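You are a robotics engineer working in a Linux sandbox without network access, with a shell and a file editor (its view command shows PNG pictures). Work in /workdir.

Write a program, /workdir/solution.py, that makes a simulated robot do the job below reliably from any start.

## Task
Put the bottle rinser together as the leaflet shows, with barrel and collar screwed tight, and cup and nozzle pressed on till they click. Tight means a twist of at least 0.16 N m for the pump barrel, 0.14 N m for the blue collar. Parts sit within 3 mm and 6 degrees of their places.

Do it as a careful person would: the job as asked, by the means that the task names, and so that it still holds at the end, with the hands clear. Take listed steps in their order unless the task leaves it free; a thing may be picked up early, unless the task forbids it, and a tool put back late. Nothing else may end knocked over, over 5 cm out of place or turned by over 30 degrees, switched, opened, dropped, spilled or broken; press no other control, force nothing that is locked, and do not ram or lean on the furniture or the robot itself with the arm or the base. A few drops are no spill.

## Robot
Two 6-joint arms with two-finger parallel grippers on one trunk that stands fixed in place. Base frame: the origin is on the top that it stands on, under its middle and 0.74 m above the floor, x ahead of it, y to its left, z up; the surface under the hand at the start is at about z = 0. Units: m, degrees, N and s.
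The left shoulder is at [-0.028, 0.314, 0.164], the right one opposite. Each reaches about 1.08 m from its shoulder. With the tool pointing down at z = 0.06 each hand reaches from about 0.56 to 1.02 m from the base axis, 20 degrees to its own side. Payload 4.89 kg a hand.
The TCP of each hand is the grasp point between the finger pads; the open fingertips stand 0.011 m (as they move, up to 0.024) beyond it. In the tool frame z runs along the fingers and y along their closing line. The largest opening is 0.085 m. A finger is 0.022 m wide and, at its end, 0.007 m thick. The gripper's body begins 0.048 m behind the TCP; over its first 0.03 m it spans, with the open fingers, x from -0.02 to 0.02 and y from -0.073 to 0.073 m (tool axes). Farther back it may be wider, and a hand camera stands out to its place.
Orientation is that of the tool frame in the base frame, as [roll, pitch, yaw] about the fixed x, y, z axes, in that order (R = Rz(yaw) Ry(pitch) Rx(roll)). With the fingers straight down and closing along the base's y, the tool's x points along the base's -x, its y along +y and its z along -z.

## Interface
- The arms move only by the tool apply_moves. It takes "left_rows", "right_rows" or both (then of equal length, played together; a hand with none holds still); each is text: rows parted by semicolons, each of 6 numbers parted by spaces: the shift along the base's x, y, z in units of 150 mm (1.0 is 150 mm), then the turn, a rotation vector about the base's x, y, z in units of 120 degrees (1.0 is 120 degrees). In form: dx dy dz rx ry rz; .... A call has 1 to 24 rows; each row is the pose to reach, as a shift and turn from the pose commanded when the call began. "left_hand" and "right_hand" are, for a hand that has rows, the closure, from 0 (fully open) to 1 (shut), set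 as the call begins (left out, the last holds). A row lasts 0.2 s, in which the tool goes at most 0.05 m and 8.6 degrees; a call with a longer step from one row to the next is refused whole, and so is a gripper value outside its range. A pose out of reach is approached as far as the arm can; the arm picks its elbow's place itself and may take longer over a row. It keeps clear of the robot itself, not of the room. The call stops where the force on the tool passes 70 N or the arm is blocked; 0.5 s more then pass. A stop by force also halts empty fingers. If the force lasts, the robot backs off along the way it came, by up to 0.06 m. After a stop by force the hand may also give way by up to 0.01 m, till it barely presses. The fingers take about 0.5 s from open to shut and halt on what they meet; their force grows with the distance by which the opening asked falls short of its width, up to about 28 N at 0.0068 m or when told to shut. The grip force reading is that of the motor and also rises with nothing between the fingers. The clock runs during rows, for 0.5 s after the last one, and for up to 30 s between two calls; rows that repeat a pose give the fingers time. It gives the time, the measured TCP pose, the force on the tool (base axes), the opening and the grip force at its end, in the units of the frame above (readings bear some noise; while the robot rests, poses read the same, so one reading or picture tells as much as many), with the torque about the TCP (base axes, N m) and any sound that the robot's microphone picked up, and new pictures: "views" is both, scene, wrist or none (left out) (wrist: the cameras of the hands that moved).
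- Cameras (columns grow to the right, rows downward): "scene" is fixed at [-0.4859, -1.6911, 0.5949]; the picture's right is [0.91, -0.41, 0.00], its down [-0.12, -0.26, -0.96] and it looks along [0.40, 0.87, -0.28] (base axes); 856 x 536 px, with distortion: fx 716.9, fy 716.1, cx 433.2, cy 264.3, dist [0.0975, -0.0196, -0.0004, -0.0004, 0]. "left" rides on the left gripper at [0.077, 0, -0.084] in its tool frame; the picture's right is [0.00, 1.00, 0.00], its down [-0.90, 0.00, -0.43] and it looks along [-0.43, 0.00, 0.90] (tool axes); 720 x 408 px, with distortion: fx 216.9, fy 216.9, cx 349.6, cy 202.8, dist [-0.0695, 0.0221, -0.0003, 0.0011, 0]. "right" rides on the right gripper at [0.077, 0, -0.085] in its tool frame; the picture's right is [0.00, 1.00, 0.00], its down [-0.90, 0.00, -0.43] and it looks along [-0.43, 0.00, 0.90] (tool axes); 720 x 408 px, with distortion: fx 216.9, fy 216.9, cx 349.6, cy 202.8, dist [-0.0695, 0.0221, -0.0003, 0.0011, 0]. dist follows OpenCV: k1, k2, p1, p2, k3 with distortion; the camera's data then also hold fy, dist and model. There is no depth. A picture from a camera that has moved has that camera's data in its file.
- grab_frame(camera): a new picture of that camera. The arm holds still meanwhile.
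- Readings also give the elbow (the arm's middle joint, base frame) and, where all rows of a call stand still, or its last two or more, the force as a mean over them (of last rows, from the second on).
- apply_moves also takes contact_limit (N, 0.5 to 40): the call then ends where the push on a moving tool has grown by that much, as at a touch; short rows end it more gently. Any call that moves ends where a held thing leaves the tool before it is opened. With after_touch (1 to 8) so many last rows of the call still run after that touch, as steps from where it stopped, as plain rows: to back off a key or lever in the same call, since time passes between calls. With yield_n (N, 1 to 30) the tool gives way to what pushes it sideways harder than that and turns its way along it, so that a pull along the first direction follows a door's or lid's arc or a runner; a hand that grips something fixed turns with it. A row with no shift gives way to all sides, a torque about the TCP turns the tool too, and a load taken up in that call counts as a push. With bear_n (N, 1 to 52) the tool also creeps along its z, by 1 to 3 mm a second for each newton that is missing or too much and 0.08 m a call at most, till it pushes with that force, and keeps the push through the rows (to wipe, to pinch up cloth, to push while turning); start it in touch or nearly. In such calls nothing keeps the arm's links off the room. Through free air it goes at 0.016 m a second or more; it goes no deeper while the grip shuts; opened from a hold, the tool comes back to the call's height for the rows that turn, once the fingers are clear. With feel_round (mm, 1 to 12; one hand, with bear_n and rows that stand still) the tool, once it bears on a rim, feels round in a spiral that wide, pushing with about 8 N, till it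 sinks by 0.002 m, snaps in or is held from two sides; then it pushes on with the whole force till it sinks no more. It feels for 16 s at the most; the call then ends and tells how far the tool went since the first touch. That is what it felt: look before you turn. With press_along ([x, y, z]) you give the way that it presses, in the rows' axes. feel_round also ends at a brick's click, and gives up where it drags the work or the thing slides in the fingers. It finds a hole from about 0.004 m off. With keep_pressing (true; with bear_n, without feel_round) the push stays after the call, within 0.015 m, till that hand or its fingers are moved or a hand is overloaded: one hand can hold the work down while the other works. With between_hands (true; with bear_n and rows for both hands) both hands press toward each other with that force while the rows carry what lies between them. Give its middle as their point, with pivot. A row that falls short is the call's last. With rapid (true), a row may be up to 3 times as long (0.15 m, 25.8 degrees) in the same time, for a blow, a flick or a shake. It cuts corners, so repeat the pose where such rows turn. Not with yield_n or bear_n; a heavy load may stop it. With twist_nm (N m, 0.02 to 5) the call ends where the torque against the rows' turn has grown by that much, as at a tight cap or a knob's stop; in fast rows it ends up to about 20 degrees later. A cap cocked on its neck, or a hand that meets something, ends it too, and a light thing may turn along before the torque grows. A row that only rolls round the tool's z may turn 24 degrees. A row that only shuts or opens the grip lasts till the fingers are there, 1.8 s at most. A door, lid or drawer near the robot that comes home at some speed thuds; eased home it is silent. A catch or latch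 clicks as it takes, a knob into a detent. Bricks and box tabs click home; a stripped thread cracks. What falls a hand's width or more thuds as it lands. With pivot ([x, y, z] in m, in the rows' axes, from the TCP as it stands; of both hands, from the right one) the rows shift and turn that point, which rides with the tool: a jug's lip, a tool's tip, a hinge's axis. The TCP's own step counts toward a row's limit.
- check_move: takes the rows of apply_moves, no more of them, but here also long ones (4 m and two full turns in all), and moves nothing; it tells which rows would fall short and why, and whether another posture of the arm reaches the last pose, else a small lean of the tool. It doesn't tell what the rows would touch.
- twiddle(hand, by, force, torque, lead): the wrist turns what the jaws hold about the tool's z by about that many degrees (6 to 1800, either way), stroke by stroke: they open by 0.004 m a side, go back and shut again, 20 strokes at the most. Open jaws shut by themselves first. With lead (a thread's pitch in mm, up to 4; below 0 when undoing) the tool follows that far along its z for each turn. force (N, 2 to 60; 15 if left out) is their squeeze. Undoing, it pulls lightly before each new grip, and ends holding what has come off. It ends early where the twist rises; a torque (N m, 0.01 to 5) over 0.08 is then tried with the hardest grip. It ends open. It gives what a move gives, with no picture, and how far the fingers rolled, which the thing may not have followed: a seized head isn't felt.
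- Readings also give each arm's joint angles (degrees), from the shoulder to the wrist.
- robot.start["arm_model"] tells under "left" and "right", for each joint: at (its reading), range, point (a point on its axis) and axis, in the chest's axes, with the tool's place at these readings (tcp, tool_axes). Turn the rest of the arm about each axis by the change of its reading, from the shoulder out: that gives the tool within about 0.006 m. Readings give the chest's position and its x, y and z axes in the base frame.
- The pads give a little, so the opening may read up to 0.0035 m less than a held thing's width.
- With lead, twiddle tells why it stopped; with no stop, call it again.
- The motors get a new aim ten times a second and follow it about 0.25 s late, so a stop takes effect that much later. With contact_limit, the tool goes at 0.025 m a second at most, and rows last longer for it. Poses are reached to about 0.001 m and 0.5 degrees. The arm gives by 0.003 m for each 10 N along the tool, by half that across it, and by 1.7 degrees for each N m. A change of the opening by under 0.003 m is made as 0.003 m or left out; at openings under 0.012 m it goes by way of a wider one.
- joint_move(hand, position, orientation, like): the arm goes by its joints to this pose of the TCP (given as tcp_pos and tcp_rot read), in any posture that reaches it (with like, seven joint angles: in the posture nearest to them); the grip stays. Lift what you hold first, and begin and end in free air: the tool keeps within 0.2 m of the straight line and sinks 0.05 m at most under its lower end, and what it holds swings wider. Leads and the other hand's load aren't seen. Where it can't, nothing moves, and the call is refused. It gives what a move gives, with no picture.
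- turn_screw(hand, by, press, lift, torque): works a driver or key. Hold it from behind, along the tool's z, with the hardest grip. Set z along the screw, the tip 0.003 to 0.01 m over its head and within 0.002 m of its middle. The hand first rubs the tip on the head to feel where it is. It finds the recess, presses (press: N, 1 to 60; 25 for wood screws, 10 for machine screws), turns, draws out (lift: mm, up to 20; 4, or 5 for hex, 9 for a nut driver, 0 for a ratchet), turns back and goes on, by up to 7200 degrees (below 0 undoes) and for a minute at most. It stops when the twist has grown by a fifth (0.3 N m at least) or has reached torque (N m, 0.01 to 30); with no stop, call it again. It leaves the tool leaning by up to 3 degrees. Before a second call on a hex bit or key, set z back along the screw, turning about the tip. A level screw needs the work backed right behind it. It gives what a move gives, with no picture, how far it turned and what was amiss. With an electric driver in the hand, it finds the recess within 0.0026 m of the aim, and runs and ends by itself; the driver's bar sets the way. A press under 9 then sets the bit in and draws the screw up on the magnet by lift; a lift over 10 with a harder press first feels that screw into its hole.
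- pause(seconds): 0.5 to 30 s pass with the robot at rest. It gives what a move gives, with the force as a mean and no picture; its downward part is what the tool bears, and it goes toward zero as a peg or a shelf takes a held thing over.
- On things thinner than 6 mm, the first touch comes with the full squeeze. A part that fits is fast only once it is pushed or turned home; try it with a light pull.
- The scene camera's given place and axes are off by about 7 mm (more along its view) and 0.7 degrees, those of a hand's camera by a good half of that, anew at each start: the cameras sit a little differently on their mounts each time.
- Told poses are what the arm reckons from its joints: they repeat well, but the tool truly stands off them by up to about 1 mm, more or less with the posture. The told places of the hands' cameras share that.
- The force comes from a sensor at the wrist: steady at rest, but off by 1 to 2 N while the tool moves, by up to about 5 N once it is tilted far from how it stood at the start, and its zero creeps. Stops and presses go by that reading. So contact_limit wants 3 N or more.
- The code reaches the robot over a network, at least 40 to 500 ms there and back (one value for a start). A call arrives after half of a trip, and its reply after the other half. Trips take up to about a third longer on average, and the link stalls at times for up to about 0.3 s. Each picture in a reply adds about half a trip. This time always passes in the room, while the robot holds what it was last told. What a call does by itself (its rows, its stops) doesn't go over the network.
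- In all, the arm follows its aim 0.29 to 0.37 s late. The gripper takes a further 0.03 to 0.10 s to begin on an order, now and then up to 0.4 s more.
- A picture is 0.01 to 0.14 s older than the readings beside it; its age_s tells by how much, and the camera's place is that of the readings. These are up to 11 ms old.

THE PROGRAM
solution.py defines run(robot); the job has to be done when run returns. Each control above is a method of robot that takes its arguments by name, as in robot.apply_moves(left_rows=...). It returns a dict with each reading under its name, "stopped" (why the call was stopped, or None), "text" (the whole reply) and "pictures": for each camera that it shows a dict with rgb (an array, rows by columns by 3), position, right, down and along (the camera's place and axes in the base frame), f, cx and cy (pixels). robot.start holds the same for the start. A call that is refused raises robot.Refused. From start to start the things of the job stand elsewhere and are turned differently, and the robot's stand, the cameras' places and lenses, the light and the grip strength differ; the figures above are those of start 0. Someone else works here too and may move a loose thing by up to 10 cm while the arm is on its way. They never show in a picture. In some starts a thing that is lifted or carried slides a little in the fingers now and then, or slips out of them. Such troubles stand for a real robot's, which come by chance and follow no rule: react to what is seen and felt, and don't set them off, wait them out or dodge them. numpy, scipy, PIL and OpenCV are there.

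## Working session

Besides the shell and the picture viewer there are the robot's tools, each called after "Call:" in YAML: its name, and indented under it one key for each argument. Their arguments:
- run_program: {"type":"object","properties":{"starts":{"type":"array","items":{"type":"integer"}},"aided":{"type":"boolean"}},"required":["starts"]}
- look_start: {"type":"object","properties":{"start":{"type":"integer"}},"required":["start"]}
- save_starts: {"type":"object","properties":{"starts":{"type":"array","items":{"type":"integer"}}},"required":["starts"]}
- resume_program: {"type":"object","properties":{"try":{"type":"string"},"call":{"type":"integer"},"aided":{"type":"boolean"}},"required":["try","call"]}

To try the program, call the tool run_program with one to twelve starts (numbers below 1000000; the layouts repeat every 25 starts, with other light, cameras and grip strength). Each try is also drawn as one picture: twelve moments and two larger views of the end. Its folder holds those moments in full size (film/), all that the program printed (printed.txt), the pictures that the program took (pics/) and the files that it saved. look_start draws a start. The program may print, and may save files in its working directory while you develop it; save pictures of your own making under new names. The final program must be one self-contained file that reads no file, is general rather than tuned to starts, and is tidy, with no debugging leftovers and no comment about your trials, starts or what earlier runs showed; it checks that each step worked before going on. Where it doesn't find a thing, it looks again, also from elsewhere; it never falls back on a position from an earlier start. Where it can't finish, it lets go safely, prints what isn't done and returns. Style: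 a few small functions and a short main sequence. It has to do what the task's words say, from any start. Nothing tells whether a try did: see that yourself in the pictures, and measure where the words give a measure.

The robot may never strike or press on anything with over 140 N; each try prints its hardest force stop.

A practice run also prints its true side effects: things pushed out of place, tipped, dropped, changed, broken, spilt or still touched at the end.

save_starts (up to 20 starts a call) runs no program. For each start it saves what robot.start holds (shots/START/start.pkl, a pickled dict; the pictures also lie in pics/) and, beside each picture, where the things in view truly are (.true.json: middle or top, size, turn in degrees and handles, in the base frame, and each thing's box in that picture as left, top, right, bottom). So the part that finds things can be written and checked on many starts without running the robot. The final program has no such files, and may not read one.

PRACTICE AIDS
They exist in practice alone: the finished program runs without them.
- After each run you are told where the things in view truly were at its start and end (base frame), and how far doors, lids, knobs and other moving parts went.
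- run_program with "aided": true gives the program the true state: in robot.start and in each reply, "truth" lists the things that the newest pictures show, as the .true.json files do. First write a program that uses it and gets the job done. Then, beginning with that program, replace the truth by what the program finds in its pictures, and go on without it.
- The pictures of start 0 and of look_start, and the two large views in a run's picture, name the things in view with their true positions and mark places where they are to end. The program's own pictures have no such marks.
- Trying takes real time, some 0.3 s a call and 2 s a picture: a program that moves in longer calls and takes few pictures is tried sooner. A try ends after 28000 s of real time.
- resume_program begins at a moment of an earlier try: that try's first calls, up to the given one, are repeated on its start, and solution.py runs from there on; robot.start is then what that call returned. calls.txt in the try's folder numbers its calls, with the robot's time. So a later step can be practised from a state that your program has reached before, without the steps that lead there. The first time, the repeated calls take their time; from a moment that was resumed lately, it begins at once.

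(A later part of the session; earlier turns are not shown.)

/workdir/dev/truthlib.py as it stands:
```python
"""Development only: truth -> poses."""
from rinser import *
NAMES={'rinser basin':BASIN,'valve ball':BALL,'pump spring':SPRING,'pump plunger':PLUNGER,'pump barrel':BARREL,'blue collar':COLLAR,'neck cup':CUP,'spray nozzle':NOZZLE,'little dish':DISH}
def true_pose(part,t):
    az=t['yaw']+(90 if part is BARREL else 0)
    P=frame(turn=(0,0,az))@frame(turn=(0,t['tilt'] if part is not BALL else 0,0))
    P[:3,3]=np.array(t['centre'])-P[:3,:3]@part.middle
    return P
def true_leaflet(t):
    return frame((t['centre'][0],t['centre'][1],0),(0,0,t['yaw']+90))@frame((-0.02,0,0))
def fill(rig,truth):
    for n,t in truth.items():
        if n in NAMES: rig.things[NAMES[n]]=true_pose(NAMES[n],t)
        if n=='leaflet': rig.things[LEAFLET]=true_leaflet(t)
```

```bash
cd /workdir; ls dev; cat dev/build.sh; wc -l dev/s*_*.py; cat solution.py
```

```text
__pycache__
build.sh
bundle.pkl
bundle.py
data.py
fake.py
kin.py
layouts.py
mont.py
patch.py
rec.py
rinser.py
s1_geometry.py
s2_things.py
s3_robot.py
s4_motion.py
s5_pictures.py
s6_looking.py
s7_handling.py
s8_job.py
t_close.py
t_find.py
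truthlib.py
xlib.py
#!/bin/bash
cd /workdir/dev; cat s[0-9]_*.py > rinser.py
   84 dev/s1_geometry.py
  133 dev/s2_things.py
   90 dev/s3_robot.py
  228 dev/s4_motion.py
  256 dev/s5_pictures.py
  183 dev/s6_looking.py
  189 dev/s7_handling.py
  166 dev/s8_job.py
 1329 total
import sys
sys.path.insert(0,'/workdir/dev')
from rinser import *
from rec import logged
from truthlib import *
VIEWS=[(0.4,-0.22,0),(0.3,-0.05,-90),(0.33,-0.25,-155),(0.4,-0.45,-120)]
def run(robot): logged(work,robot)
def work(robot):
    rig=Rig(robot)
    for h in HANDS:
        T=rig.tool(h); T[2,3]=0.38; glide(rig,h,T,0.04)
    def look(h,q,tag):
        try:
            make_room(rig,h,q); travel(rig,h,q); play(rig,h,[rig.tool(h)])
        except Trouble as e: print('TROUBLE',e); return
        robot.tag=tag; robot.grab_frame(camera=h)
    for h in HANDS:
        for k,(x,y,a) in enumerate(VIEWS): look(h,joints_for('right',frame((x,y,.38),(0,0,a))@POINTING_DOWN)[0],f'survey{k}')
    fill(rig,robot.truth); print(list(robot.truth))
    if rig.leaflet is None: return
    h='right' if rig.things[BASIN][1,3]<0 and rig.things[BASIN][0,3]>.25 else 'left' if rig.things[BASIN][0,3]>.25 or rig.things[BASIN][1,3]<0 else 'right'
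    def options(h,p,z):
        T=np.array([frame((p[0],p[1],z),(0,0,a))@POINTING_DOWN for a in range(0,360,15)]); q=joints_for(h,T)
        c=clearance(rig,h,q,hand_balls(OPEN)); q=q[c>.02]; return q[np.argsort(q[:,5])]
    for n,z in enumerate((.3,.16)):
        q=options(h,rig.things[BASIN][:3,3],z); print(h,z,len(q))
        if len(q):
            q=q[np.abs(q[:,5]-q[len(q)//2,5])<125]
            for k in (0,len(q)//2,-1)[::1-2*n]: look(h,q[k],'calib')
    for part in LOOSE:
        if part not in rig.things: continue
        p=place(rig.things[part],part.middle); q=options(h,p,max(.11,2*p[2]+.06))
        if len(q): look(h,q[np.argmin(stride(q,rig.joints(h))*rig.chance.uniform(1,1.5,len(q)))],part.name)
    print('done',rig.reading['t'])
```

```bash
cd /workdir; cat dev/s1_geometry.py dev/s2_things.py dev/s3_robot.py
```

```text
"""Puts the bottle rinser together with two arms and their hand cameras."""
from dataclasses import dataclass
from functools import cached_property, partial
from itertools import islice, product

import cv2
import numpy as np
from scipy.ndimage import maximum_filter
from scipy.spatial.distance import cdist
from scipy.spatial.transform import Rotation

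MM = 0.001
X, Y, Z = np.eye(3)
HANDS = ("left", "right")


class Trouble(Exception):
    """A step did not work."""


# ---------------------------------------------------------------- poses (4 x 4 matrices)

def frame(at=(0, 0, 0), turn=(0, 0, 0)):
    """The pose at a place, turned by a rotation vector in degrees."""
    pose = np.eye(4)
    pose[:3, :3] = Rotation.from_rotvec(np.radians(turn)).as_matrix()
    pose[:3, 3] = at
    return pose


def frame_along(at, axis, side=None):
    """The pose whose z runs along `axis` and whose y is as near to `side` as can be."""
    z = unit(axis)
    if side is None:
        side = Y if abs(z[1]) < 0.9 else X
    x = unit(np.cross(side, z))
    pose = frame(at)
    pose[:3, :3] = np.column_stack([x, np.cross(z, x), z])
    return pose


def inverse(pose):
    return np.linalg.inv(pose)


def place(pose, points):
    return np.asarray(points) @ pose[:3, :3].T + pose[:3, 3]


def unit(vectors):
    return vectors / (np.linalg.norm(vectors, axis=-1, keepdims=True) + 1e-12)


def turn_between(start, end):
    """The rotation vector, in degrees, that turns one pose into another."""
    return Rotation.from_matrix(end[:3, :3] @ start[:3, :3].T).as_rotvec(degrees=True)


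def distance(a, b):
    return np.linalg.norm(a[:3, 3] - b[:3, 3])


def lean(a, b=np.eye(4)):
    """The angle in degrees between the z axes of two poses."""
    return np.degrees(np.arccos(np.clip(a[:3, 2] @ b[:3, 2], -1, 1)))


def heading(degrees):
    angles = np.radians(degrees)
    return np.stack([np.cos(angles), np.sin(angles), 0 * angles], axis=-1)


def shifted(pose, by):
    return frame(by) @ pose


def backed(pose, by):
    """A tool pose drawn back along its own axis."""
    return pose @ frame(-by * Z)


def spun(pose, about, degrees):
    """A pose turned anticlockwise about the upright line through a point."""
    return frame(about, degrees * Z) @ shifted(pose, -about)


# ---------------------------------------------------------------- the things on the table

class Part:
    """A solid of revolution about its own z axis, which points up once it is assembled.

    `profile` runs anticlockwise through (radius, height) in mm; `tilts` are the leans at which it can rest;
    `waist` is the (radius, height) at which it is gripped.
    """

    def __init__(self, name, colour, profile, tilts=(0,), waist=(0, 0)):
        self.name, self.colour, self.tilts = name, colour, tilts
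        self.profile, self.waist = np.array(profile) * MM, np.array(waist) * MM
        self.radius, self.height = self.profile.max(axis=0)
        self.middle, self.span = self.height / 2 * Z, np.hypot(self.radius, self.height / 2)
        reach = min(self.radius, self.height / 2)
        self.balls = np.array([[0, 0, z, self.radius] for z in np.linspace(reach, self.height - reach, 5)])
        sides = np.roll(self.profile, -1, axis=0) - self.profile
        off_axis = 2 * self.profile[:, 0] + sides[:, 0] > 0
        self.corners, self.sides = self.profile[off_axis], sides[off_axis]
        self.normals = unit(self.sides[:, ::-1] * (1, -1))

    def resting(self, at, tilt=0, bearing=0):
        """Its pose with its middle over a point of the table and its top leaning toward a bearing."""
        pose = frame(turn=bearing * Z) @ frame(turn=tilt * Y)
        pose[:2, 3] = at[:2] - place(pose, self.middle)[:2]
        pose[2, 3] = (self.profile @ (abs(pose[2, 0]), -pose[2, 2])).max()
        return pose

    def from_sides(self, points):
        """Where points (..., 1 or sides, 3) lie from each side's corner, and how far they are from that side."""
        off = np.stack([np.hypot(points[..., 0], points[..., 1]), points[..., 2]], -1) - self.corners
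        share = np.clip((off * self.sides).sum(-1) / (self.sides ** 2).sum(-1), 0, 1)
        return off, np.linalg.norm(off - share[..., None] * self.sides, axis=-1)

    def gap(self, points):
        """Signed distance of points, given in its own frame, from its surface."""
        off, gaps = self.from_sides(points[..., None, :])
        crosses = (off[..., 1] < 0) != (off[..., 1] < self.sides[:, 1])
        crosses &= (off * self.normals).sum(-1) * self.sides[:, 1] < 0
        return np.where(crosses.sum(-1) % 2, -1, 1) * gaps.min(-1)

    def hit(self, eye, rays):
        """How far each ray from the eye goes till it meets the surface; inf where it misses."""
        rise, flare = self.sides[:, 1], self.sides[:, 0]
        level, slope = self.corners[:, 0] * rise + (eye[2] - self.corners[:, 1]) * flare, rays[:, 2:] * flare
        a = rise ** 2 * (rays[:, :2] ** 2).sum(1, keepdims=True) - slope ** 2 + 1e-18
        b = rise ** 2 * (rays[:, :2] @ eye[:2])[:, None] - level * slope
        c = rise ** 2 * (eye[:2] @ eye[:2]) - level ** 2
        root = np.sqrt(np.maximum(b * b - a * c, 0))
        lengths = np.stack([(-b - root) / a, (-b + root) / a])
        _, gaps = self.from_sides(eye + lengths[..., None] * rays[:, None])
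        return np.where((gaps < 1e-5) & (lengths > 0), lengths, np.inf).min(axis=(0, 2))

    def edges(self, eye):
        """Points, with their tangents, of the outlines and sharp rims that are seen from the eye."""
        points, tangents = [], []
        toward, aside = np.arctan2(eye[1], eye[0]), np.hypot(eye[0], eye[1])
        for k, ((radius, z), side, normal) in enumerate(zip(self.corners, self.sides, self.normals)):
            angles = np.linspace(0, 360, int(np.clip(radius / 0.0005, 10, 72)), endpoint=False)
            ring = heading(angles)
            both = self.normals[[k - 1, k]]
            facing = np.outer(ring @ eye - radius, both[:, 0]) + (eye[2] - z) * both[:, 1] > 0
            keep = (facing.any(1) if both[0] @ both[1] < 0.5 else facing[:, 0] != facing[:, 1]) & (radius > 0)
            points.append(radius * ring[keep] + z * Z)
            tangents.append(heading(angles[keep] + 90))
            grazing = radius * normal[0] - (eye[2] - z) * normal[1]
            if abs(grazing) < abs(normal[0] * aside):
                count = int(np.linalg.norm(side) / 0.003) + 1
                along = (radius, z) + np.outer((np.arange(count) + 0.5) / count, side)
                for out in heading(np.degrees(toward + np.arccos(grazing / normal[0] / aside) * np.array([1, -1]))):
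                    points.append(along @ (out, Z))
                    tangents.append(np.tile(unit(side @ (out, Z)), (count, 1)))
        points, tangents = np.vstack(points), np.vstack(tangents)
        seen = self.hit(eye, unit(points - eye)) > np.linalg.norm(points - eye, axis=1) - 1.5 * MM
        return points[seen], tangents[seen]

    def bearings(self, tilt):
        return range(0, 360, 15) if tilt % 180 else [0]

    @cached_property
    def cloud(self):
        """Points scattered through it and the air close around it."""
        margin = 6 * MM + self.radius / 6
        points = self.middle + np.random.default_rng(0).uniform(-1, 1, (20000, 3)) * (self.span + margin)
        return points[(self.gap(points) < margin) & (points[:, 2] > -margin)][:200]


class Tent(Part):
    """The leaflet: a board that leans back along its own x, on a prop."""
    FACES = np.array([(-0.866, 0, 0.5), (0.989, 0, 0.149), -Z, Y, -Y])
    OFFSETS = np.array([0.0663, 0.1152, 0, 0.21, 0.21])

    def gap(self, points):
        beyond = points @ self.FACES.T - self.OFFSETS
        side_view = np.maximum.reduce([*np.moveaxis(beyond[..., :2], -1, 0), points[..., 2] - self.height,
                                       -0.0765 - points[..., 0]])
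        across = beyond[..., 3:].max(-1)
        return np.where(np.minimum(side_view, across) > 0, np.hypot(side_view, across), np.maximum(side_view, across))

    def hit(self, eye, rays):
        slopes = rays @ self.FACES.T + 1e-12
        lengths = (self.OFFSETS - self.FACES @ eye) / slopes
        enters, leaves = np.where(slopes < 0, lengths, 0).max(1), np.where(slopes > 0, lengths, np.inf).min(1)
        return np.where((enters < leaves) & (enters > 0), enters, np.inf)

    def edges(self, eye):
        run, end, slant = np.linspace(-0.9, 0.9, 20), np.ones(20), np.array([0.0765, 0, 0.1325])
        points = np.outer(np.r_[run, run, end, -end], 0.21 * Y) + np.outer(np.r_[end, -end, run, run], slant)
        return self.middle + points, np.repeat([Y, Y, unit(slant), unit(slant)], 20, axis=0)

    def bearings(self, tilt):
        return range(-24, 25, 8)


BASIN = Part("basin", "red", [(0, 0), (80, 0), (97.9, 52), (90.6, 52), (76.4, 4.4), (22.7, 4.4), (22.7, 20.5),
                              (18.6, 20.5), (18.6, 4.4), (0, 4.4)])
BARREL = Part("barrel", "white", [(0, 0), (15.6, 0), (17.2, 1.5), (17.2, 83.5), (15.7, 85), (14, 85), (14, 6), (0, 6)],
              (90, 0, 180), (17, 62))
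BALL = Part("ball", "green", [(8 * np.sin(a), 8 - 8 * np.cos(a)) for a in np.linspace(0, np.pi, 13)], (0,), (8, 8))
SPRING = Part("spring", "steel", [(0, 0), (12.5, 0), (12.5, 59), (0, 59)], (0, 90), (12, 55))
PLUNGER = Part("plunger", "white", [(0, 0), (11.1, 0), (12.5, 2), (12.5, 13.8), (5.9, 13.8), (5.9, 55), (4.9, 55),
                                    (4.9, 69), (3.5, 69), (3.5, 80), (2.3, 82), (0, 82)], (0, 98), (6, 45))
COLLAR = Part("collar", "blue", [(17.5, 0), (22.8, 0), (22.8, 20), (6.2, 20), (6.2, 14), (17.5, 14)], (0, 90, 180), (22.7, 23))
CUP = Part("cup", "red", [(5, 0), (14.2, 0), (14.2, 14), (25.9, 27), (25.9, 36), (22.5, 36), (22.5, 29), (10, 14), (5, 14)],
           (0, 67, 180), (25, 31))
NOZZLE = Part("nozzle", "yellow", [(4, 0), (9.3, 0), (9.3, 13), (6.9, 13), (6.9, 42), (3.8, 52), (0, 52), (0, 13), (4, 13)],
              (94.2, 0), (7, 38))
DISH = Part("dish", "shiny", [(0, 0), (20, 0), (24, 7), (22, 7), (19, 1.5), (0, 1.5)])
LEAFLET = Tent("leaflet", "paper", [(0, 0), (240, 0), (240, 265), (0, 265)])
LOOSE = (BARREL, BALL, SPRING, PLUNGER, COLLAR, CUP, NOZZLE)
THINGS = (LEAFLET, BASIN, CUP, COLLAR, NOZZLE, BALL, BARREL, PLUNGER, SPRING, DISH)  # plainest to see first


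# ---------------------------------------------------------------- the robot's shape and joints

SHOULDER = np.array([0.06, -0.42, 0.164])  # of the right arm; the left one is its mirror image
UPPER_ARM, FOREARM, WRIST_AHEAD, WRIST_ASIDE, HAND = 0.425, 0.392, 0.1, 0.134, 0.242
JOINT_LOW = np.array([-167, -90, 12, -62, 15, -172])
JOINT_HIGH = np.array([167, 108, 161, 268, 165, 172])
POINTING_DOWN = frame(turn=(0, 180, 0))
MIRROR = {"left": np.diag([1.0, -1, 1, 1]), "right": np.eye(4)}
OPEN = 0.085


def other(hand):
    return "left" if hand == "right" else "right"


def chain(start, end, radius):
    """Spheres (x, y, z, radius) that fill a rod."""
    count = int(np.ceil(np.linalg.norm(np.subtract(end, start)) / (0.75 * radius))) + 1
    return np.column_stack([np.linspace(start, end, count), np.full(count, radius)])


POLE = np.vstack([chain((0, 0, 0.012), (0, 0, 0.03), 0.052), chain((-0.085, 0, 0.08), (0.055, 0, 0.08), 0.034),
                  chain((0.005, 0, 0.09), (-0.17, 0, 0.8), 0.028), chain((-0.17, 0, 0.88), (-0.2, 0, 1.05), 0.1)])
LINKS = [np.vstack([chain((0, 0, -0.15), (0, 0, -0.13), 0.079), chain((0, 0, -0.09), (0, 0, 0.012), 0.067)]),
         np.vstack([chain((0, 0.07, 0), (0, 0.15, 0), 0.067), chain((0, 0.138, 0.05), (0, 0.138, 0.37), 0.054)]),
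         np.vstack([chain((0, 0.02, 0), (0, 0.15, 0), 0.067), chain((0, 0.007, 0.06), (0, 0.007, 0.35), 0.045)]),
         np.vstack([chain((0, -0.01, 0), (0, 0.09, 0), 0.045), chain((-0.018, 0.134, 0), (0.06, 0.134, 0), 0.045)]),
         chain((0, 0, 0.018), (0, 0, -0.1), 0.045)]


def fingertip(width):
    """How far the fingertips stand beyond the TCP at this opening."""
    return np.sqrt(0.057 ** 2 - (width / 2 - 0.005) ** 2) - 0.032


def hand_balls(width):
    """Spheres that fill the gripper and its camera, in the tool frame."""
    y, tip = width / 2, fingertip(width)
    pin, knuckle = (0, y + 0.024, tip - 0.052), (0, 0.058, -0.063 - 0.28 * width)
    pad = [[x, y + 0.0037, tip - back, 0.0037] for x in (-0.0075, 0, 0.0075) for back in np.arange(0.0035, 0.04, 0.007)]
    finger = np.vstack([pad, [[0, y + 0.011, tip - 0.035, 0.0115], [0, y + 0.013, tip - 0.048, 0.015]],
                        np.column_stack([np.linspace(pin, knuckle, 4), np.full(4, 0.013)]),
                        [[0, y / 2 + 0.014, -0.062, 0.02], [0, 0.043, -0.08, 0.016]]])
    body = [[0, 0, -0.115, 0.043], [0, 0, -0.092, 0.04], [-0.04, 0, -0.085, 0.027], [-0.04, 0, -0.11, 0.027],
            [0.053, 0, -0.108, 0.015], [0.081, 0, -0.095, 0.021]]
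    return np.vstack([finger, finger * (1, -1, 1, 1), body])


def link_frames(hand, joints):
    """Poses (n, 6, 4, 4) of the five links and the tool for n rows of joint angles."""
    joints = np.atleast_2d(joints)
    steps = [(SHOULDER, Z, joints[:, 0]), ((0, 0, 0), Y, joints[:, 1]), ((0, 0, UPPER_ARM), Y, joints[:, 2]),
             ((0, 0, FOREARM), Y, -joints[:, 3]), ((WRIST_AHEAD, WRIST_ASIDE, 0), X, 90 - joints[:, 4]),
             ((0, 0, -HAND), Z, -joints[:, 5])]
    pose, frames = MIRROR[hand], []
    for offset, axis, angles in steps:
        step = np.tile(frame(offset), (len(joints), 1, 1))
        step[:, :3, :3] = Rotation.from_rotvec(np.radians(angles)[:, None] * axis).as_matrix()
        pose = pose @ step
        frames.append(pose)
    frames[-1] = pose @ POINTING_DOWN @ MIRROR[hand]
    return np.stack(frames, axis=1)


def joints_for(hand, poses):
    """Joint angles (n, 6) that give n tool poses; a row is NaN where the pose is out of reach."""
    poses = MIRROR[hand] @ np.reshape(poses, (-1, 4, 4)) @ MIRROR[hand]
    wrist = poses[:, :3, 3] - HAND * poses[:, :3, 2] - SHOULDER
    ahead = np.sqrt(np.maximum(wrist[:, 0] ** 2 + wrist[:, 1] ** 2 - WRIST_ASIDE ** 2, 1e-9))
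    swing = (np.arctan2(wrist[:, 1], wrist[:, 0]) - np.arctan2(WRIST_ASIDE, ahead) + np.pi) % (2 * np.pi) - np.pi
    rest = Rotation.from_rotvec(-swing[:, None] * Z).as_matrix() @ poses[:, :3, :3] @ POINTING_DOWN[:3, :3]
    pitch, roll = np.arctan2(rest[:, 0, 2], rest[:, 2, 2]), -np.arcsin(np.clip(rest[:, 1, 2], -1, 1))
    out, up = ahead - WRIST_AHEAD * np.cos(pitch), wrist[:, 2] + WRIST_AHEAD * np.sin(pitch)
    elbow = np.arccos(np.clip((out ** 2 + up ** 2 - UPPER_ARM ** 2 - FOREARM ** 2) / (2 * UPPER_ARM * FOREARM), -1, 1))
    lift = np.arctan2(out, up) - np.arctan2(FOREARM * np.sin(elbow), UPPER_ARM + FOREARM * np.cos(elbow))
    joints = np.degrees(np.column_stack([swing, lift, elbow, lift + elbow - pitch, np.pi / 2 - roll,
                                         -np.arctan2(rest[:, 1, 0], rest[:, 1, 1])]))
    joints[(ahead < 0.08) | (joints < JOINT_LOW).any(1) | (joints > JOINT_HIGH).any(1)] = np.nan
    return joints


def arm_balls(hand, joints, carried):
    """Centres (n, m, 3), radii (m) and link numbers (m) of the spheres that fill an arm and what it carries."""
    frames, groups = link_frames(hand, joints), LINKS + [carried]
    centres = [balls[:, :3] @ frames[:, k, :3, :3].transpose(0, 2, 1) + frames[:, k, None, :3, 3]
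               for k, balls in enumerate(groups)]
    links = np.repeat(np.arange(6), [len(balls) for balls in groups])
    return np.concatenate(centres, axis=1), np.vstack(groups)[:, 3], links
```

```bash
cd /workdir; cat dev/s4_motion.py
```

```text
# ---------------------------------------------------------------- moving without touching anything

ROOM_LOW, ROOM_HIGH = np.array([-0.42, -0.9, -1]), np.array([0.76, 0.9, 1.1])
TABLE_HALF, NEIGHBOUR_TOP = 0.68, 0.32
SWEEP = np.radians([0.85, 0.85, 0.6, 0.3, 0.27, 0.11])  # metres that a degree of each joint moves the hand
PARKED = np.array([[swing, -15, 55, 40, 90, 0] for swing in (-45, -90, 0, -135, 45, -165)], float)


def camera_pose(shot):
    return frame_along(shot["position"], shot["along"], shot["down"])


class Rig:
    """The robot, its newest readings, and what is known of the things around it."""

    def __init__(self, robot):
        self.robot, self.reading = robot, robot.start
        self.things, self.last_seen, self.held, self.fitted = {}, {}, {}, []
        self.told_mounts = {hand: inverse(self.tool(hand)) @ camera_pose(robot.start["pictures"][hand]) for hand in HANDS}
        self.mounts = dict(self.told_mounts)
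        self.chance = np.random.default_rng(0)

    def tool(self, hand):
        pose = frame(self.reading[f"{hand}_tcp_pos"])
        pose[:3, :3] = Rotation.from_euler("xyz", self.reading[f"{hand}_tcp_rot"], degrees=True).as_matrix()
        return pose

    def joints(self, hand):
        return np.delete(self.reading[f"{hand}_joint angles"], 2)

    def width(self, hand):
        return min(self.reading[f"{hand}_width"], OPEN)

    def carried(self, hand):
        """Spheres, in the tool frame, of a hand and what it holds."""
        balls = hand_balls(self.width(hand))
        if hand not in self.held:
            return balls
        part, in_hand = self.held[hand]
        return np.vstack([balls, np.column_stack([place(in_hand, part.balls[:, :3]), part.balls[:, 3]])])

    def body(self, hand, joints=None):
        """Spheres (x, y, z, radius) of an arm, in the base frame."""
        joints = self.joints(hand) if joints is None else joints
        centres, radii, _ = arm_balls(hand, joints, hand_balls(self.width(hand)))
        return np.column_stack([centres[0], radii])

    def foot(self, hand):
        return self.body(hand)[:len(LINKS[0])]


def ball_gaps(centres, radii, balls):
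    """The gap between each of the spheres (n, m) and the nearest of some others."""
    gaps = cdist(centres.reshape(-1, 3), balls[:, :3]) - balls[:, 3]
    return gaps.min(axis=1).reshape(centres.shape[:2]) - radii


def room_gaps(rig, centres, radii, skip, floor):
    """The gap between each sphere and the table, the room, the leaflet and the things."""
    gaps = np.minimum(centres - ROOM_LOW, ROOM_HIGH - centres).min(-1)
    gaps = np.minimum(gaps, np.maximum(TABLE_HALF - np.abs(centres[..., 1]), centres[..., 2] - NEIGHBOUR_TOP))
    if LEAFLET not in rig.things:
        gaps = np.minimum(gaps, np.maximum(0.25 + centres[..., 2] / 2 - centres[..., 0], centres[..., 2] - LEAFLET.height))
    for part, pose in rig.things.items():
        local = place(inverse(pose), centres)
        near = np.linalg.norm(local - part.middle, axis=-1) < part.span + radii + 0.04
        if part not in skip and near.any():
            gaps[near] = np.minimum(gaps[near], part.gap(local[near]))
    return np.minimum(gaps - radii, floor * (centres[..., 2] - radii) + 0.02 * (radii < 0.005))


def clearance(rig, hand, joints, carried, skip=(), floor=1.0, fellow=None):
    """For each row of joints, the least gap between the arm and anything else; -1 where out of reach.

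    The gap to the table counts `floor` times; of the other arm only the foot counts unless `fellow` is given.
    """
    joints = np.atleast_2d(joints)
    if fellow is None:
        fellow = rig.foot(other(hand))
    least = np.full(len(joints), -1.0)
    valid = np.flatnonzero(~np.isnan(joints).any(axis=1))
    for rows in np.array_split(valid, len(valid) // 100 + 1) if len(valid) else ():
        centres, radii, links = arm_balls(hand, joints[rows], carried)
        moving = links > 0
        gaps = np.minimum(room_gaps(rig, centres[:, moving], radii[moving], skip, floor),
                          ball_gaps(centres[:, moving], radii[moving], np.vstack([POLE, fellow]))).min(axis=1)
        for link, first in ((0, 2), (1, 3), (2, 5)):
            a, b = links == link, links >= first
            apart = np.linalg.norm(centres[:, a, None] - centres[:, None, b], axis=-1)
            gaps = np.minimum(gaps, (apart - radii[a, None] - radii[b]).min(axis=(1, 2)))
        least[rows] = gaps
    return least


def room_along(rig, hand, courses, width, skip=()):
    """For each course of tool poses (n, k, 4, 4), the least gap along it; -1 where the arm can't follow it."""
    joints = joints_for(hand, courses).reshape(len(courses), -1, 6)
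    joints[~(np.ptp(joints, axis=1) < 60).all(axis=1)] = np.nan
    return clearance(rig, hand, joints.reshape(-1, 6), hand_balls(width), skip).reshape(joints.shape[:2]).min(axis=1)


def stride(a, b):
    return np.linalg.norm((a - b) * SWEEP, axis=-1)


def explore(start, goal, free, chance):
    """Joint waypoints from start to goal, found by growing two random trees toward each other."""
    trees = [[[start]], [[goal]]]
    for turn in range(1500):
        target, ways = chance.uniform(JOINT_LOW, JOINT_HIGH), {}
        for side, reach in ((turn % 2, 0.25), (1 - turn % 2, np.inf)):
            way = trees[side][np.argmin(stride(np.array([way[-1] for way in trees[side]]), target))]
            target = way[-1] + (target - way[-1]) * min(1, reach / (stride(way[-1], target) + 1e-9))
            if not free(way[-1], target):
                break
            ways[side] = way + [target]
            trees[side].append(ways[side])
        else:
            return ways[0] + ways[1][-2::-1]
    return None


def shorten(way, free):
    """The way without the waypoints that it does not need."""
    way = [joints for a, b in zip(way, way[1:]) for joints in np.linspace(a, b, 4)[:-1]] + [way[-1]]
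    kept, at = [way[0]], 0
    while at < len(way) - 1:
        at = next(to for to in range(len(way) - 1, at, -1) if to == at + 1 or free(way[at], way[to]))
        kept.append(way[at])
    return kept


def route(rig, hand, goal):
    """Joint waypoints to the goal that keep well off everything, and more so the farther from their ends."""
    ends = np.array([rig.joints(hand), goal])
    gaps = partial(clearance, rig, hand, carried=rig.carried(hand), floor=0.27, fellow=rig.body(other(hand)))
    at_ends = gaps(ends)
    for margin in (0.025, 0.012, 0.005):
        def free(a, b):
            joints = np.linspace(a, b, int(stride(a, b) / 0.015) + 2)
            eased = at_ends - 2 * MM + 3 * margin * stride(joints[:, None], ends)
            return (gaps(joints) >= np.minimum(margin, eased.min(axis=1))).all()

        for rise in (0, 0.05, 0.1, 0.2, 0.3):
            over = joints_for(hand, shifted(link_frames(hand, ends)[:, -1], rise * Z))
            way = [ends[0], *over, goal] if rise else list(ends)
            if not np.isnan(way).any() and all(map(free, way, way[1:])):
                return way
        way = explore(*ends, free, rig.chance)
        if way:
            return shorten(way, free)
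    raise Trouble(f"the {hand} arm finds no free way")


def play(rig, hand, poses, **options):
    """Moves the tool through the poses, one a row; returns why it was stopped, or None."""
    for first in range(0, len(poses), 24):
        now = rig.tool(hand)
        rows = [np.r_[(pose - now)[:3, 3] / 0.15, turn_between(now, pose) / 120] for pose in poses[first:first + 24]]
        text = "; ".join(" ".join(f"{value:.6f}" for value in row) for row in rows)
        rig.reading = rig.robot.apply_moves(**{f"{hand}_rows": text}, **options)
        if rig.reading["stopped"]:
            break
    return rig.reading["stopped"]


def line(start, end, step=0.01):
    """Poses along a straight move, without its start."""
    turn = turn_between(start, end)
    count = int(max(distance(start, end) / step, np.linalg.norm(turn) / 6)) + 1
    poses = np.array([frame(turn=turn * share) @ start for share in np.arange(1, count + 1) / count])
    poses[:, :3, 3] = np.linspace(start[:3, 3], end[:3, 3], count + 1)[1:]
    return poses


def glide(rig, hand, end, step=0.02, **options):
    """Moves the tool straight to a pose and lets it settle; returns why it was stopped, or None."""
    return play(rig, hand, [*line(rig.tool(hand), end, step), end], **options)


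def rows_along(hand, a, b):
    """Tool poses, no farther apart than a row may be, from one set of joint angles to another."""
    joints = np.linspace(a, b, 60)
    poses = link_frames(hand, joints)[:, -1]
    cost = [max(distance(p, q) / 0.04, np.linalg.norm(turn_between(p, q)) / 7.5, np.abs(b - a).max() / 59 / 9)
            for p, q in zip(poses, poses[1:])]
    spent = np.cumsum([0, *cost])
    shares = np.interp(np.linspace(0, spent[-1], int(spent[-1]) + 2)[1:], spent, np.linspace(0, 1, 60))
    return link_frames(hand, a + shares[:, None] * (b - a))[:, -1]


def travel(rig, hand, goal):
    """Takes an arm through free air to the goal's joint angles."""
    if np.isnan(goal).any():
        raise Trouble(f"the {hand} arm cannot reach that far")
    if stride(rig.joints(hand), goal) < 0.003:
        return
    way, poses = route(rig, hand, goal), []
    for a, b in zip(way, way[1:]):
        poses += list(rows_along(hand, a, b))
        poses.append(poses[-1])
    stopped = play(rig, hand, poses)
    if stopped or stride(rig.joints(hand), goal) > 0.03:
        raise Trouble(f"the {hand} arm did not arrive: {stopped}")


def make_room(rig, hand, joints):
    """Parks the other arm where it is out of the way of these postures."""
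    idle = other(hand)
    centres, radii, _ = arm_balls(hand, np.atleast_2d(joints), hand_balls(OPEN))
    apart = np.array([ball_gaps(centres, radii, rig.body(idle, park)[len(LINKS[0]):]).min() for park in PARKED])
    score = np.minimum(apart, 0.1) - 0.01 * stride(PARKED, rig.joints(idle))
    score[clearance(rig, idle, PARKED, rig.carried(idle), fellow=rig.body(hand)) < 0.01] -= 1
    travel(rig, idle, PARKED[np.argmax(score)])


def go(rig, hand, pose):
    """Takes the tool to a pose, after getting the other arm out of the way."""
    joints = joints_for(hand, pose)[0]
    if not np.isnan(joints).any():
        make_room(rig, hand, joints)
    travel(rig, hand, joints)


def set_width(rig, hand, width):
    play(rig, hand, [rig.tool(hand)], **{f"{hand}_hand": float(np.clip(1 - width / OPEN, 0, 1))})
```

```bash
cd /workdir; cat dev/s5_pictures.py
```

```text
# ---------------------------------------------------------------- pictures, and fitting shapes to them

class Picture:
    """One picture of a hand camera, with where the robot stood."""

    def __init__(self, rig, hand, shot):
        self.rig, self.hand = rig, hand
        self.tool = rig.tool(hand)
        self.lens = np.array([[shot["f"], 0, shot["cx"]], [0, shot["fy"], shot["cy"]], [0, 0, 1]])
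        self.warp = np.array(shot["dist"], float)
        self.rgb = cv2.GaussianBlur(shot["rgb"].astype(np.float32), (0, 0), 0.6)
        self.size = np.array(self.rgb.shape[1::-1])
        self.colours = None
        self.robot = np.vstack([POLE, rig.body(other(hand)), rig.body(hand)])
        self.held = [(part, rig.tool(holder) @ in_hand) for holder, (part, in_hand) in rig.held.items()]

    @property
    def camera(self):
        return self.tool @ self.rig.mounts[self.hand]

    @cached_property
    def ground(self):
        """For every fourth pixel, the point of the table's plane there, and whether the robot leaves it in view."""
        points = self.on_level(np.stack(np.meshgrid(*[np.arange(1.5, size, 4) for size in self.size]), axis=-1), 0)
        return points, ~self.behind_robot(points)

    def evidence(self, thing):
        """An image of how much (0 to 1) each pixel has a thing's colour; NaN where something is in the way."""
        points, clear = self.ground
        clear = (clear & ~self.behind_things(points, but=thing)).reshape(-1, self.size[0] // 4)
        on_table = clear & (np.abs(points - (0.25, 0, 0)) < (0.37, 0.5, 0.01)).all(axis=1).reshape(clear.shape)
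        if thing is LEAFLET or self.colours is None:
            self.colours = colour_images(np.log(self.rgb + 8), on_table)
        own = self.colours[thing.colour]
        image = np.dstack([own, own if thing is LEAFLET else np.maximum(own, self.colours["odd"])])
        self.colours = None if thing is LEAFLET else self.colours
        clear = cv2.resize(cv2.erode(clear.astype(np.uint8), np.ones((3, 3))), tuple(self.size))
        return np.where(clear[..., None], image, np.nan).astype(np.float32)

    @cached_property
    def coils(self):
        """An image in which the spring's wire melts into one bright patch."""
        grain = cv2.morphologyEx(np.log(self.rgb.mean(axis=2) + 8), cv2.MORPH_GRADIENT, np.ones((3, 3)))
        return 200 * np.sqrt(cv2.morphologyEx(grain, cv2.MORPH_CLOSE, cv2.getStructuringElement(cv2.MORPH_ELLIPSE, (7, 7))))

    def pixels(self, points):
        """Where points, given in the camera's frame, appear."""
        flat = np.clip(points[..., :2] / np.maximum(points[..., 2:], 1e-3), -3, 3)
        k1, k2, p1, p2, k3 = self.warp
        square = (flat ** 2).sum(-1, keepdims=True)
        flat = flat * (1 + square * (k1 + square * (k2 + square * k3)) + 2 * (flat @ (p2, p1))[..., None]) + square * (p2, p1)
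        return flat * np.diag(self.lens)[:2] + self.lens[:2, 2]

    def project(self, points):
        return self.pixels(place(inverse(self.camera), points))

    def rays(self, pixels):
        flat = cv2.undistortPoints(np.array(pixels, float).reshape(-1, 1, 2), self.lens, self.warp)[:, 0]
        return unit(np.column_stack([flat, np.ones(len(flat))])) @ self.camera[:3, :3].T

    def on_level(self, pixels, z):
        """Where the rays through these pixels reach the height z."""
        eye, rays = self.camera[:3, 3], self.rays(pixels)
        return eye + rays * (z - eye[2]) / np.minimum(rays[:, 2:], -1e-3)

    def behind_robot(self, points):
        eye, radii = self.camera[:3, 3], self.robot[:, 3]
        off = self.robot[:, :3] - eye
        along = unit(points - eye) @ off.T
        crossed = (along ** 2 > (off ** 2).sum(axis=1) - radii ** 2) & (along > radii)
        return (crossed & (along < np.linalg.norm(points - eye, axis=1)[:, None])).any(axis=1)

    def behind_things(self, points, but):
        eye = self.camera[:3, 3]
        rays, nearest = unit(points - eye), np.full(len(points), np.inf)
        for thing, pose in [*self.rig.things.items(), *self.held]:
            if thing is not but:
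                nearest = np.minimum(nearest, reach_of(thing, pose, eye, rays))
        return nearest < np.linalg.norm(points - eye, axis=1) - MM

    def shows(self, points, but=None):
        """Which points lie within the picture, and not behind the robot or a thing."""
        pixels = self.project(points)
        within = ((pixels > 2) & (pixels < self.size - 3)).all(axis=1)
        return within & ~self.behind_robot(points) & ~self.behind_things(points, but)


def blur(image, sigma):
    return cv2.GaussianBlur(image.astype(np.float32), (0, 0), sigma).reshape(image.shape)


def ramp(values, low, high):
    return np.clip((values - low) / (high - low), 0, 1)


def colour_images(logs, on_table):
    """Sorts pixels into colours by how they differ from the bare table around them."""
    small = cv2.resize(logs, on_table.shape[::-1], interpolation=cv2.INTER_AREA)
    grey = on_table & (np.ptp(small, axis=2) < 0.4)
    grey |= not grey.any()
    table = usual = np.percentile(small[grey], 40, axis=0)
    for sigma, tolerance in ((20, 0.3), (10, 0.2), (6, 0.12), (6, 0.1)):
        off = small - table
        weight = (grey * np.exp(-(off.mean(axis=2) ** 2 + 27 * off.var(axis=2)) / tolerance ** 2))[..., None]
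        table = table + blur(weight * off, sigma) / (blur(weight, sigma) + 0.02)
    off = logs - cv2.resize(table.astype(np.float32), logs.shape[1::-1])
    light, redder, yellower = off.mean(axis=2), off[..., 0] - off[..., 1], off[..., 1] - off[..., 2]
    grain = blur(np.abs(blur(light, 0.5) - blur(light, 1.6)), 1.2)
    pale = ramp(np.abs(redder) + np.abs(yellower), 0.24, 0.16) * ramp(blur(light, 2), -0.8, -0.5)
    red = ramp(redder, 0.15, 0.45) * ramp(yellower, 0.6, 0.4)
    steel = ramp(grain / np.median(grain[2::4, 2::4][grey]), 3, 8) * pale
    white = ramp(yellower + 0.12 * np.clip(light, -0.1, 0.6), 0.025, 0.055) * pale
    return {"red": red, "steel": steel, "white": white, "shiny": np.maximum(steel, ramp(light, 0.1, 0.3) * pale),
            "odd": cv2.erode(np.maximum.reduce([ramp(np.abs(redder) + np.abs(yellower), 0.1, 0.2),
                                      ramp(light, 0.1, 0.25), ramp(-light, 0.6, 0.9)]), np.ones((3, 3))),
            "green": ramp(-redder, 0.1, 0.3) * ramp(yellower, 0, 0.1),
            "blue": ramp(-yellower, 0.08, 0.25) * ramp(-redder, 0, 0.1),
            "yellow": ramp(yellower, 0.35, 0.65),
            "paper": np.maximum(ramp((logs - usual).mean(axis=2), 0, 0.4), red)}


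def reach_of(thing, pose, eye, rays):
    """How far rays go till they meet a thing at this pose."""
    eye, rays = place(inverse(pose), eye), rays @ pose[:3, :3]
    near = np.linalg.norm(np.cross(thing.middle - eye, rays), axis=1) < thing.span
    lengths = np.full(len(rays), np.inf)
    lengths[near] = thing.hit(eye, rays[near])
    return lengths


def sample(image, pixels, outside=0.0):
    maps = np.ascontiguousarray(pixels, np.float32).reshape(len(pixels), -1, 2)
    values = cv2.remap(image, maps, None, cv2.INTER_CUBIC, borderValue=(outside,) * 3)
    return values.reshape(*pixels.shape[:-1], -1)


def nearest_edges(image, pixels, normals, reach):
    """For each pixel, how far along its normal the most telling edge lies, and how strong that is (0 to 1)."""
    steps = np.arange(-reach - 1.5, reach + 1.6, 0.5)
    strips = sample(image, pixels[:, None] + steps[:, None] * normals[:, None])
    change = np.linalg.norm(strips[:, 2:] - strips[:, :-2], axis=-1)
    before, peak, after, steps = change[:, :-2], change[:, 1:-1], change[:, 2:], steps[2:-2]
    merit = np.sqrt(peak) * (peak >= np.maximum(before, after)) * np.exp(-(steps / reach) ** 2)
    best = np.arange(len(pixels)), merit.argmax(axis=1)
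    offsets = steps[best[1]] + 0.25 * (after - before)[best] / ((2 * peak - before - after)[best] + 1e-6)
    return np.clip(offsets, -reach, reach), np.clip(peak[best] / 12 - 0.25, 0, 1) * (merit[best] > 0)


def fit(thing, pictures, model, spread, reaches=(5, 4, 3, 2, 1.5, 1.5)):
    """The values, near zero by about `spread`, for which a thing's edges fall on those of the pictures.

    `model(values, picture)` gives the thing's pose in that camera's frame. Also returns the share of
    the edges that found a match.
    """
    spread = np.array(spread, float)
    values, matched = np.zeros(len(spread)), np.zeros(1)
    for reach in reaches:
        slopes, offsets, strengths = [np.zeros((0, len(spread)))], [], []
        for picture in pictures:
            pose = model(values * spread, picture)
            points, tangents = thing.edges(inverse(pose)[:3, 3])
            seen = picture.shows(place(picture.camera @ pose, points), but=thing)
            if seen.sum() < 5:
                continue
            points, tangents = points[seen], tangents[seen]
            pixels = picture.pixels(place(pose, points))
            normals = unit(picture.pixels(place(pose, points + 1e-4 * tangents)) - pixels)[:, ::-1] * (1, -1)
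            offset, strength = nearest_edges(picture.coils if thing is SPRING else picture.rgb, pixels, normals, reach)
            nudged = [picture.pixels(place(model((values + nudge) * spread, picture), points))
                      for nudge in 0.01 * np.eye(len(spread))]
            slopes.append(((np.array(nudged) - pixels) * normals).sum(-1).T / 0.01)
            offsets += list(offset)
            strengths += list(strength)
        if not offsets:
            break
        slopes, offsets, step = np.vstack(slopes), np.array(offsets), np.zeros(len(spread))
        for _ in range(4):
            weights = np.array(strengths) / (1 + (3 * (offsets - slopes @ step) / reach) ** 2)
            step = np.linalg.solve(slopes.T @ (weights[:, None] * slopes) + np.eye(len(spread)),
                                   slopes.T @ (weights * offsets) - values)
        values += step
        matched = np.array(strengths) * (np.abs(offsets - slopes @ step) < 0.8)
    return values * spread, matched.mean()


def seen_mean(values, weights, axis):
    """The weighted mean of the values that aren't NaN, shrunk where their weights come to little."""
    return np.nansum(values * weights, axis) / ((np.isfinite(values) * weights).sum(axis) + 0.15)


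def contrast(thing, views, pose, shifts=np.zeros((1, 3))):
    """How far a thing at this pose, and each shift of it, covers its colour and leaves bare table around it."""
    points, values, covered, weights = place(pose, thing.cloud), [], [], []
    for picture, image in views:
        eye = picture.camera[:3, 3]
        values.append(sample(image, picture.project(shifts[:, None] + points), np.nan))
        covered.append(np.isfinite(reach_of(thing, pose, eye, unit(points - eye))))
        weights.append(0.1 / ((points - eye) ** 2).sum(axis=1) / len(points) * 2)
    values, covered, weights = np.hstack(values), np.hstack(covered), np.hstack(weights)
    return (seen_mean(values[..., 0], weights * covered, 1) + seen_mean(1 - values[..., 1], weights * ~covered, 1) - 1)


def square(count, step):
    """A level grid of points around the origin."""
    xs, ys = np.meshgrid(*[np.arange(-n, n + 1) * step for n in np.broadcast_to(count, 2)], indexing="ij")
    return np.stack([xs, ys, 0 * xs], axis=-1)


def likely_places(thing, views, tilt, around, within):
    """The few places where the pictures agree on a patch of a thing's colour."""
    step = np.clip(thing.radius / 4, 0.004, 0.02)
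    places = square(np.ceil(np.divide(within, step)), step) + place(thing.resting(np.array(around), tilt), thing.middle)
    votes = seen_mean(np.array([sample(image, picture.project(places), np.nan) for picture, image in views]), 1, 0)
    votes = 2 * blur(votes[..., 0], thing.span / step / 2.5) - blur(votes[..., 1], thing.span / step * 1.2)
    peaks = (votes == maximum_filter(votes, int(thing.span / step) + 2)) & (votes > 0.05)
    return places[peaks][np.argsort(-votes[peaks])[:4]]


def settled(thing, views, at, tilt):
    """The contrast, place, tilt and bearing of the resting pose near a place that covers a thing's colour best."""
    bearings = np.array(thing.bearings(tilt))
    for step in thing.span * np.array([0.2, 0.1, 0.05, 0.025]):
        shifts = square(2, step).reshape(-1, 3)
        scores = np.array([contrast(thing, views, thing.resting(at, tilt, bearing), shifts) for bearing in bearings])
        turn, k = np.unravel_index(scores.argmax(), scores.shape)
        at, bearing = at + shifts[k], bearings[turn]
        if step < 0.15 * thing.span and len(bearings) > 1:
            bearings = bearing + np.arange(-2, 3) * abs(bearings[1] - bearings[0]) / 2
    return scores.max(), at, tilt, bearing


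def fitted_at_rest(thing, pictures, at, tilt, bearing):
    """The resting pose near the given one that fits the pictures' edges, and how well it does."""
    def pose(values):
        return thing.resting(at[:2] + values[:2], tilt, bearing + values[2])

    values, matched = fit(thing, pictures, lambda v, picture: inverse(picture.camera) @ pose(v), (0.005, 0.005, 8))
    return pose(values), matched


def find(thing, pictures, around=(0.3, 0), within=(0.45, 0.66)):
    """The resting pose at which the pictures show a thing best, and its contrast there (0 if they don't)."""
    views, guesses = [(picture, picture.evidence(thing)) for picture in pictures], []
    for tilt in thing.tilts:
        for at in likely_places(thing, views, tilt, around, within):
            showing = [view for view in views if thing is LEAFLET or view[0].shows(at[None], thing)[0]]
            guesses += [settled(thing, showing, at, tilt)] if showing else []
    best, top = (0, 0, None), max([guess[0] for guess in guesses], default=0)
    for score, at, tilt, bearing in guesses:
        for flip in (0, 180)[:2 if tilt % 180 else 1] if score > top - 0.15 else ():
            pose, matched = fitted_at_rest(thing, pictures, at, tilt, bearing + flip)
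            score = contrast(thing, views, pose)[0]
            best = max(best, (score + 0.4 * matched + 0.05 * (tilt == thing.tilts[0]), score, pose), key=lambda b: b[0])
    return best[2], best[1]
```

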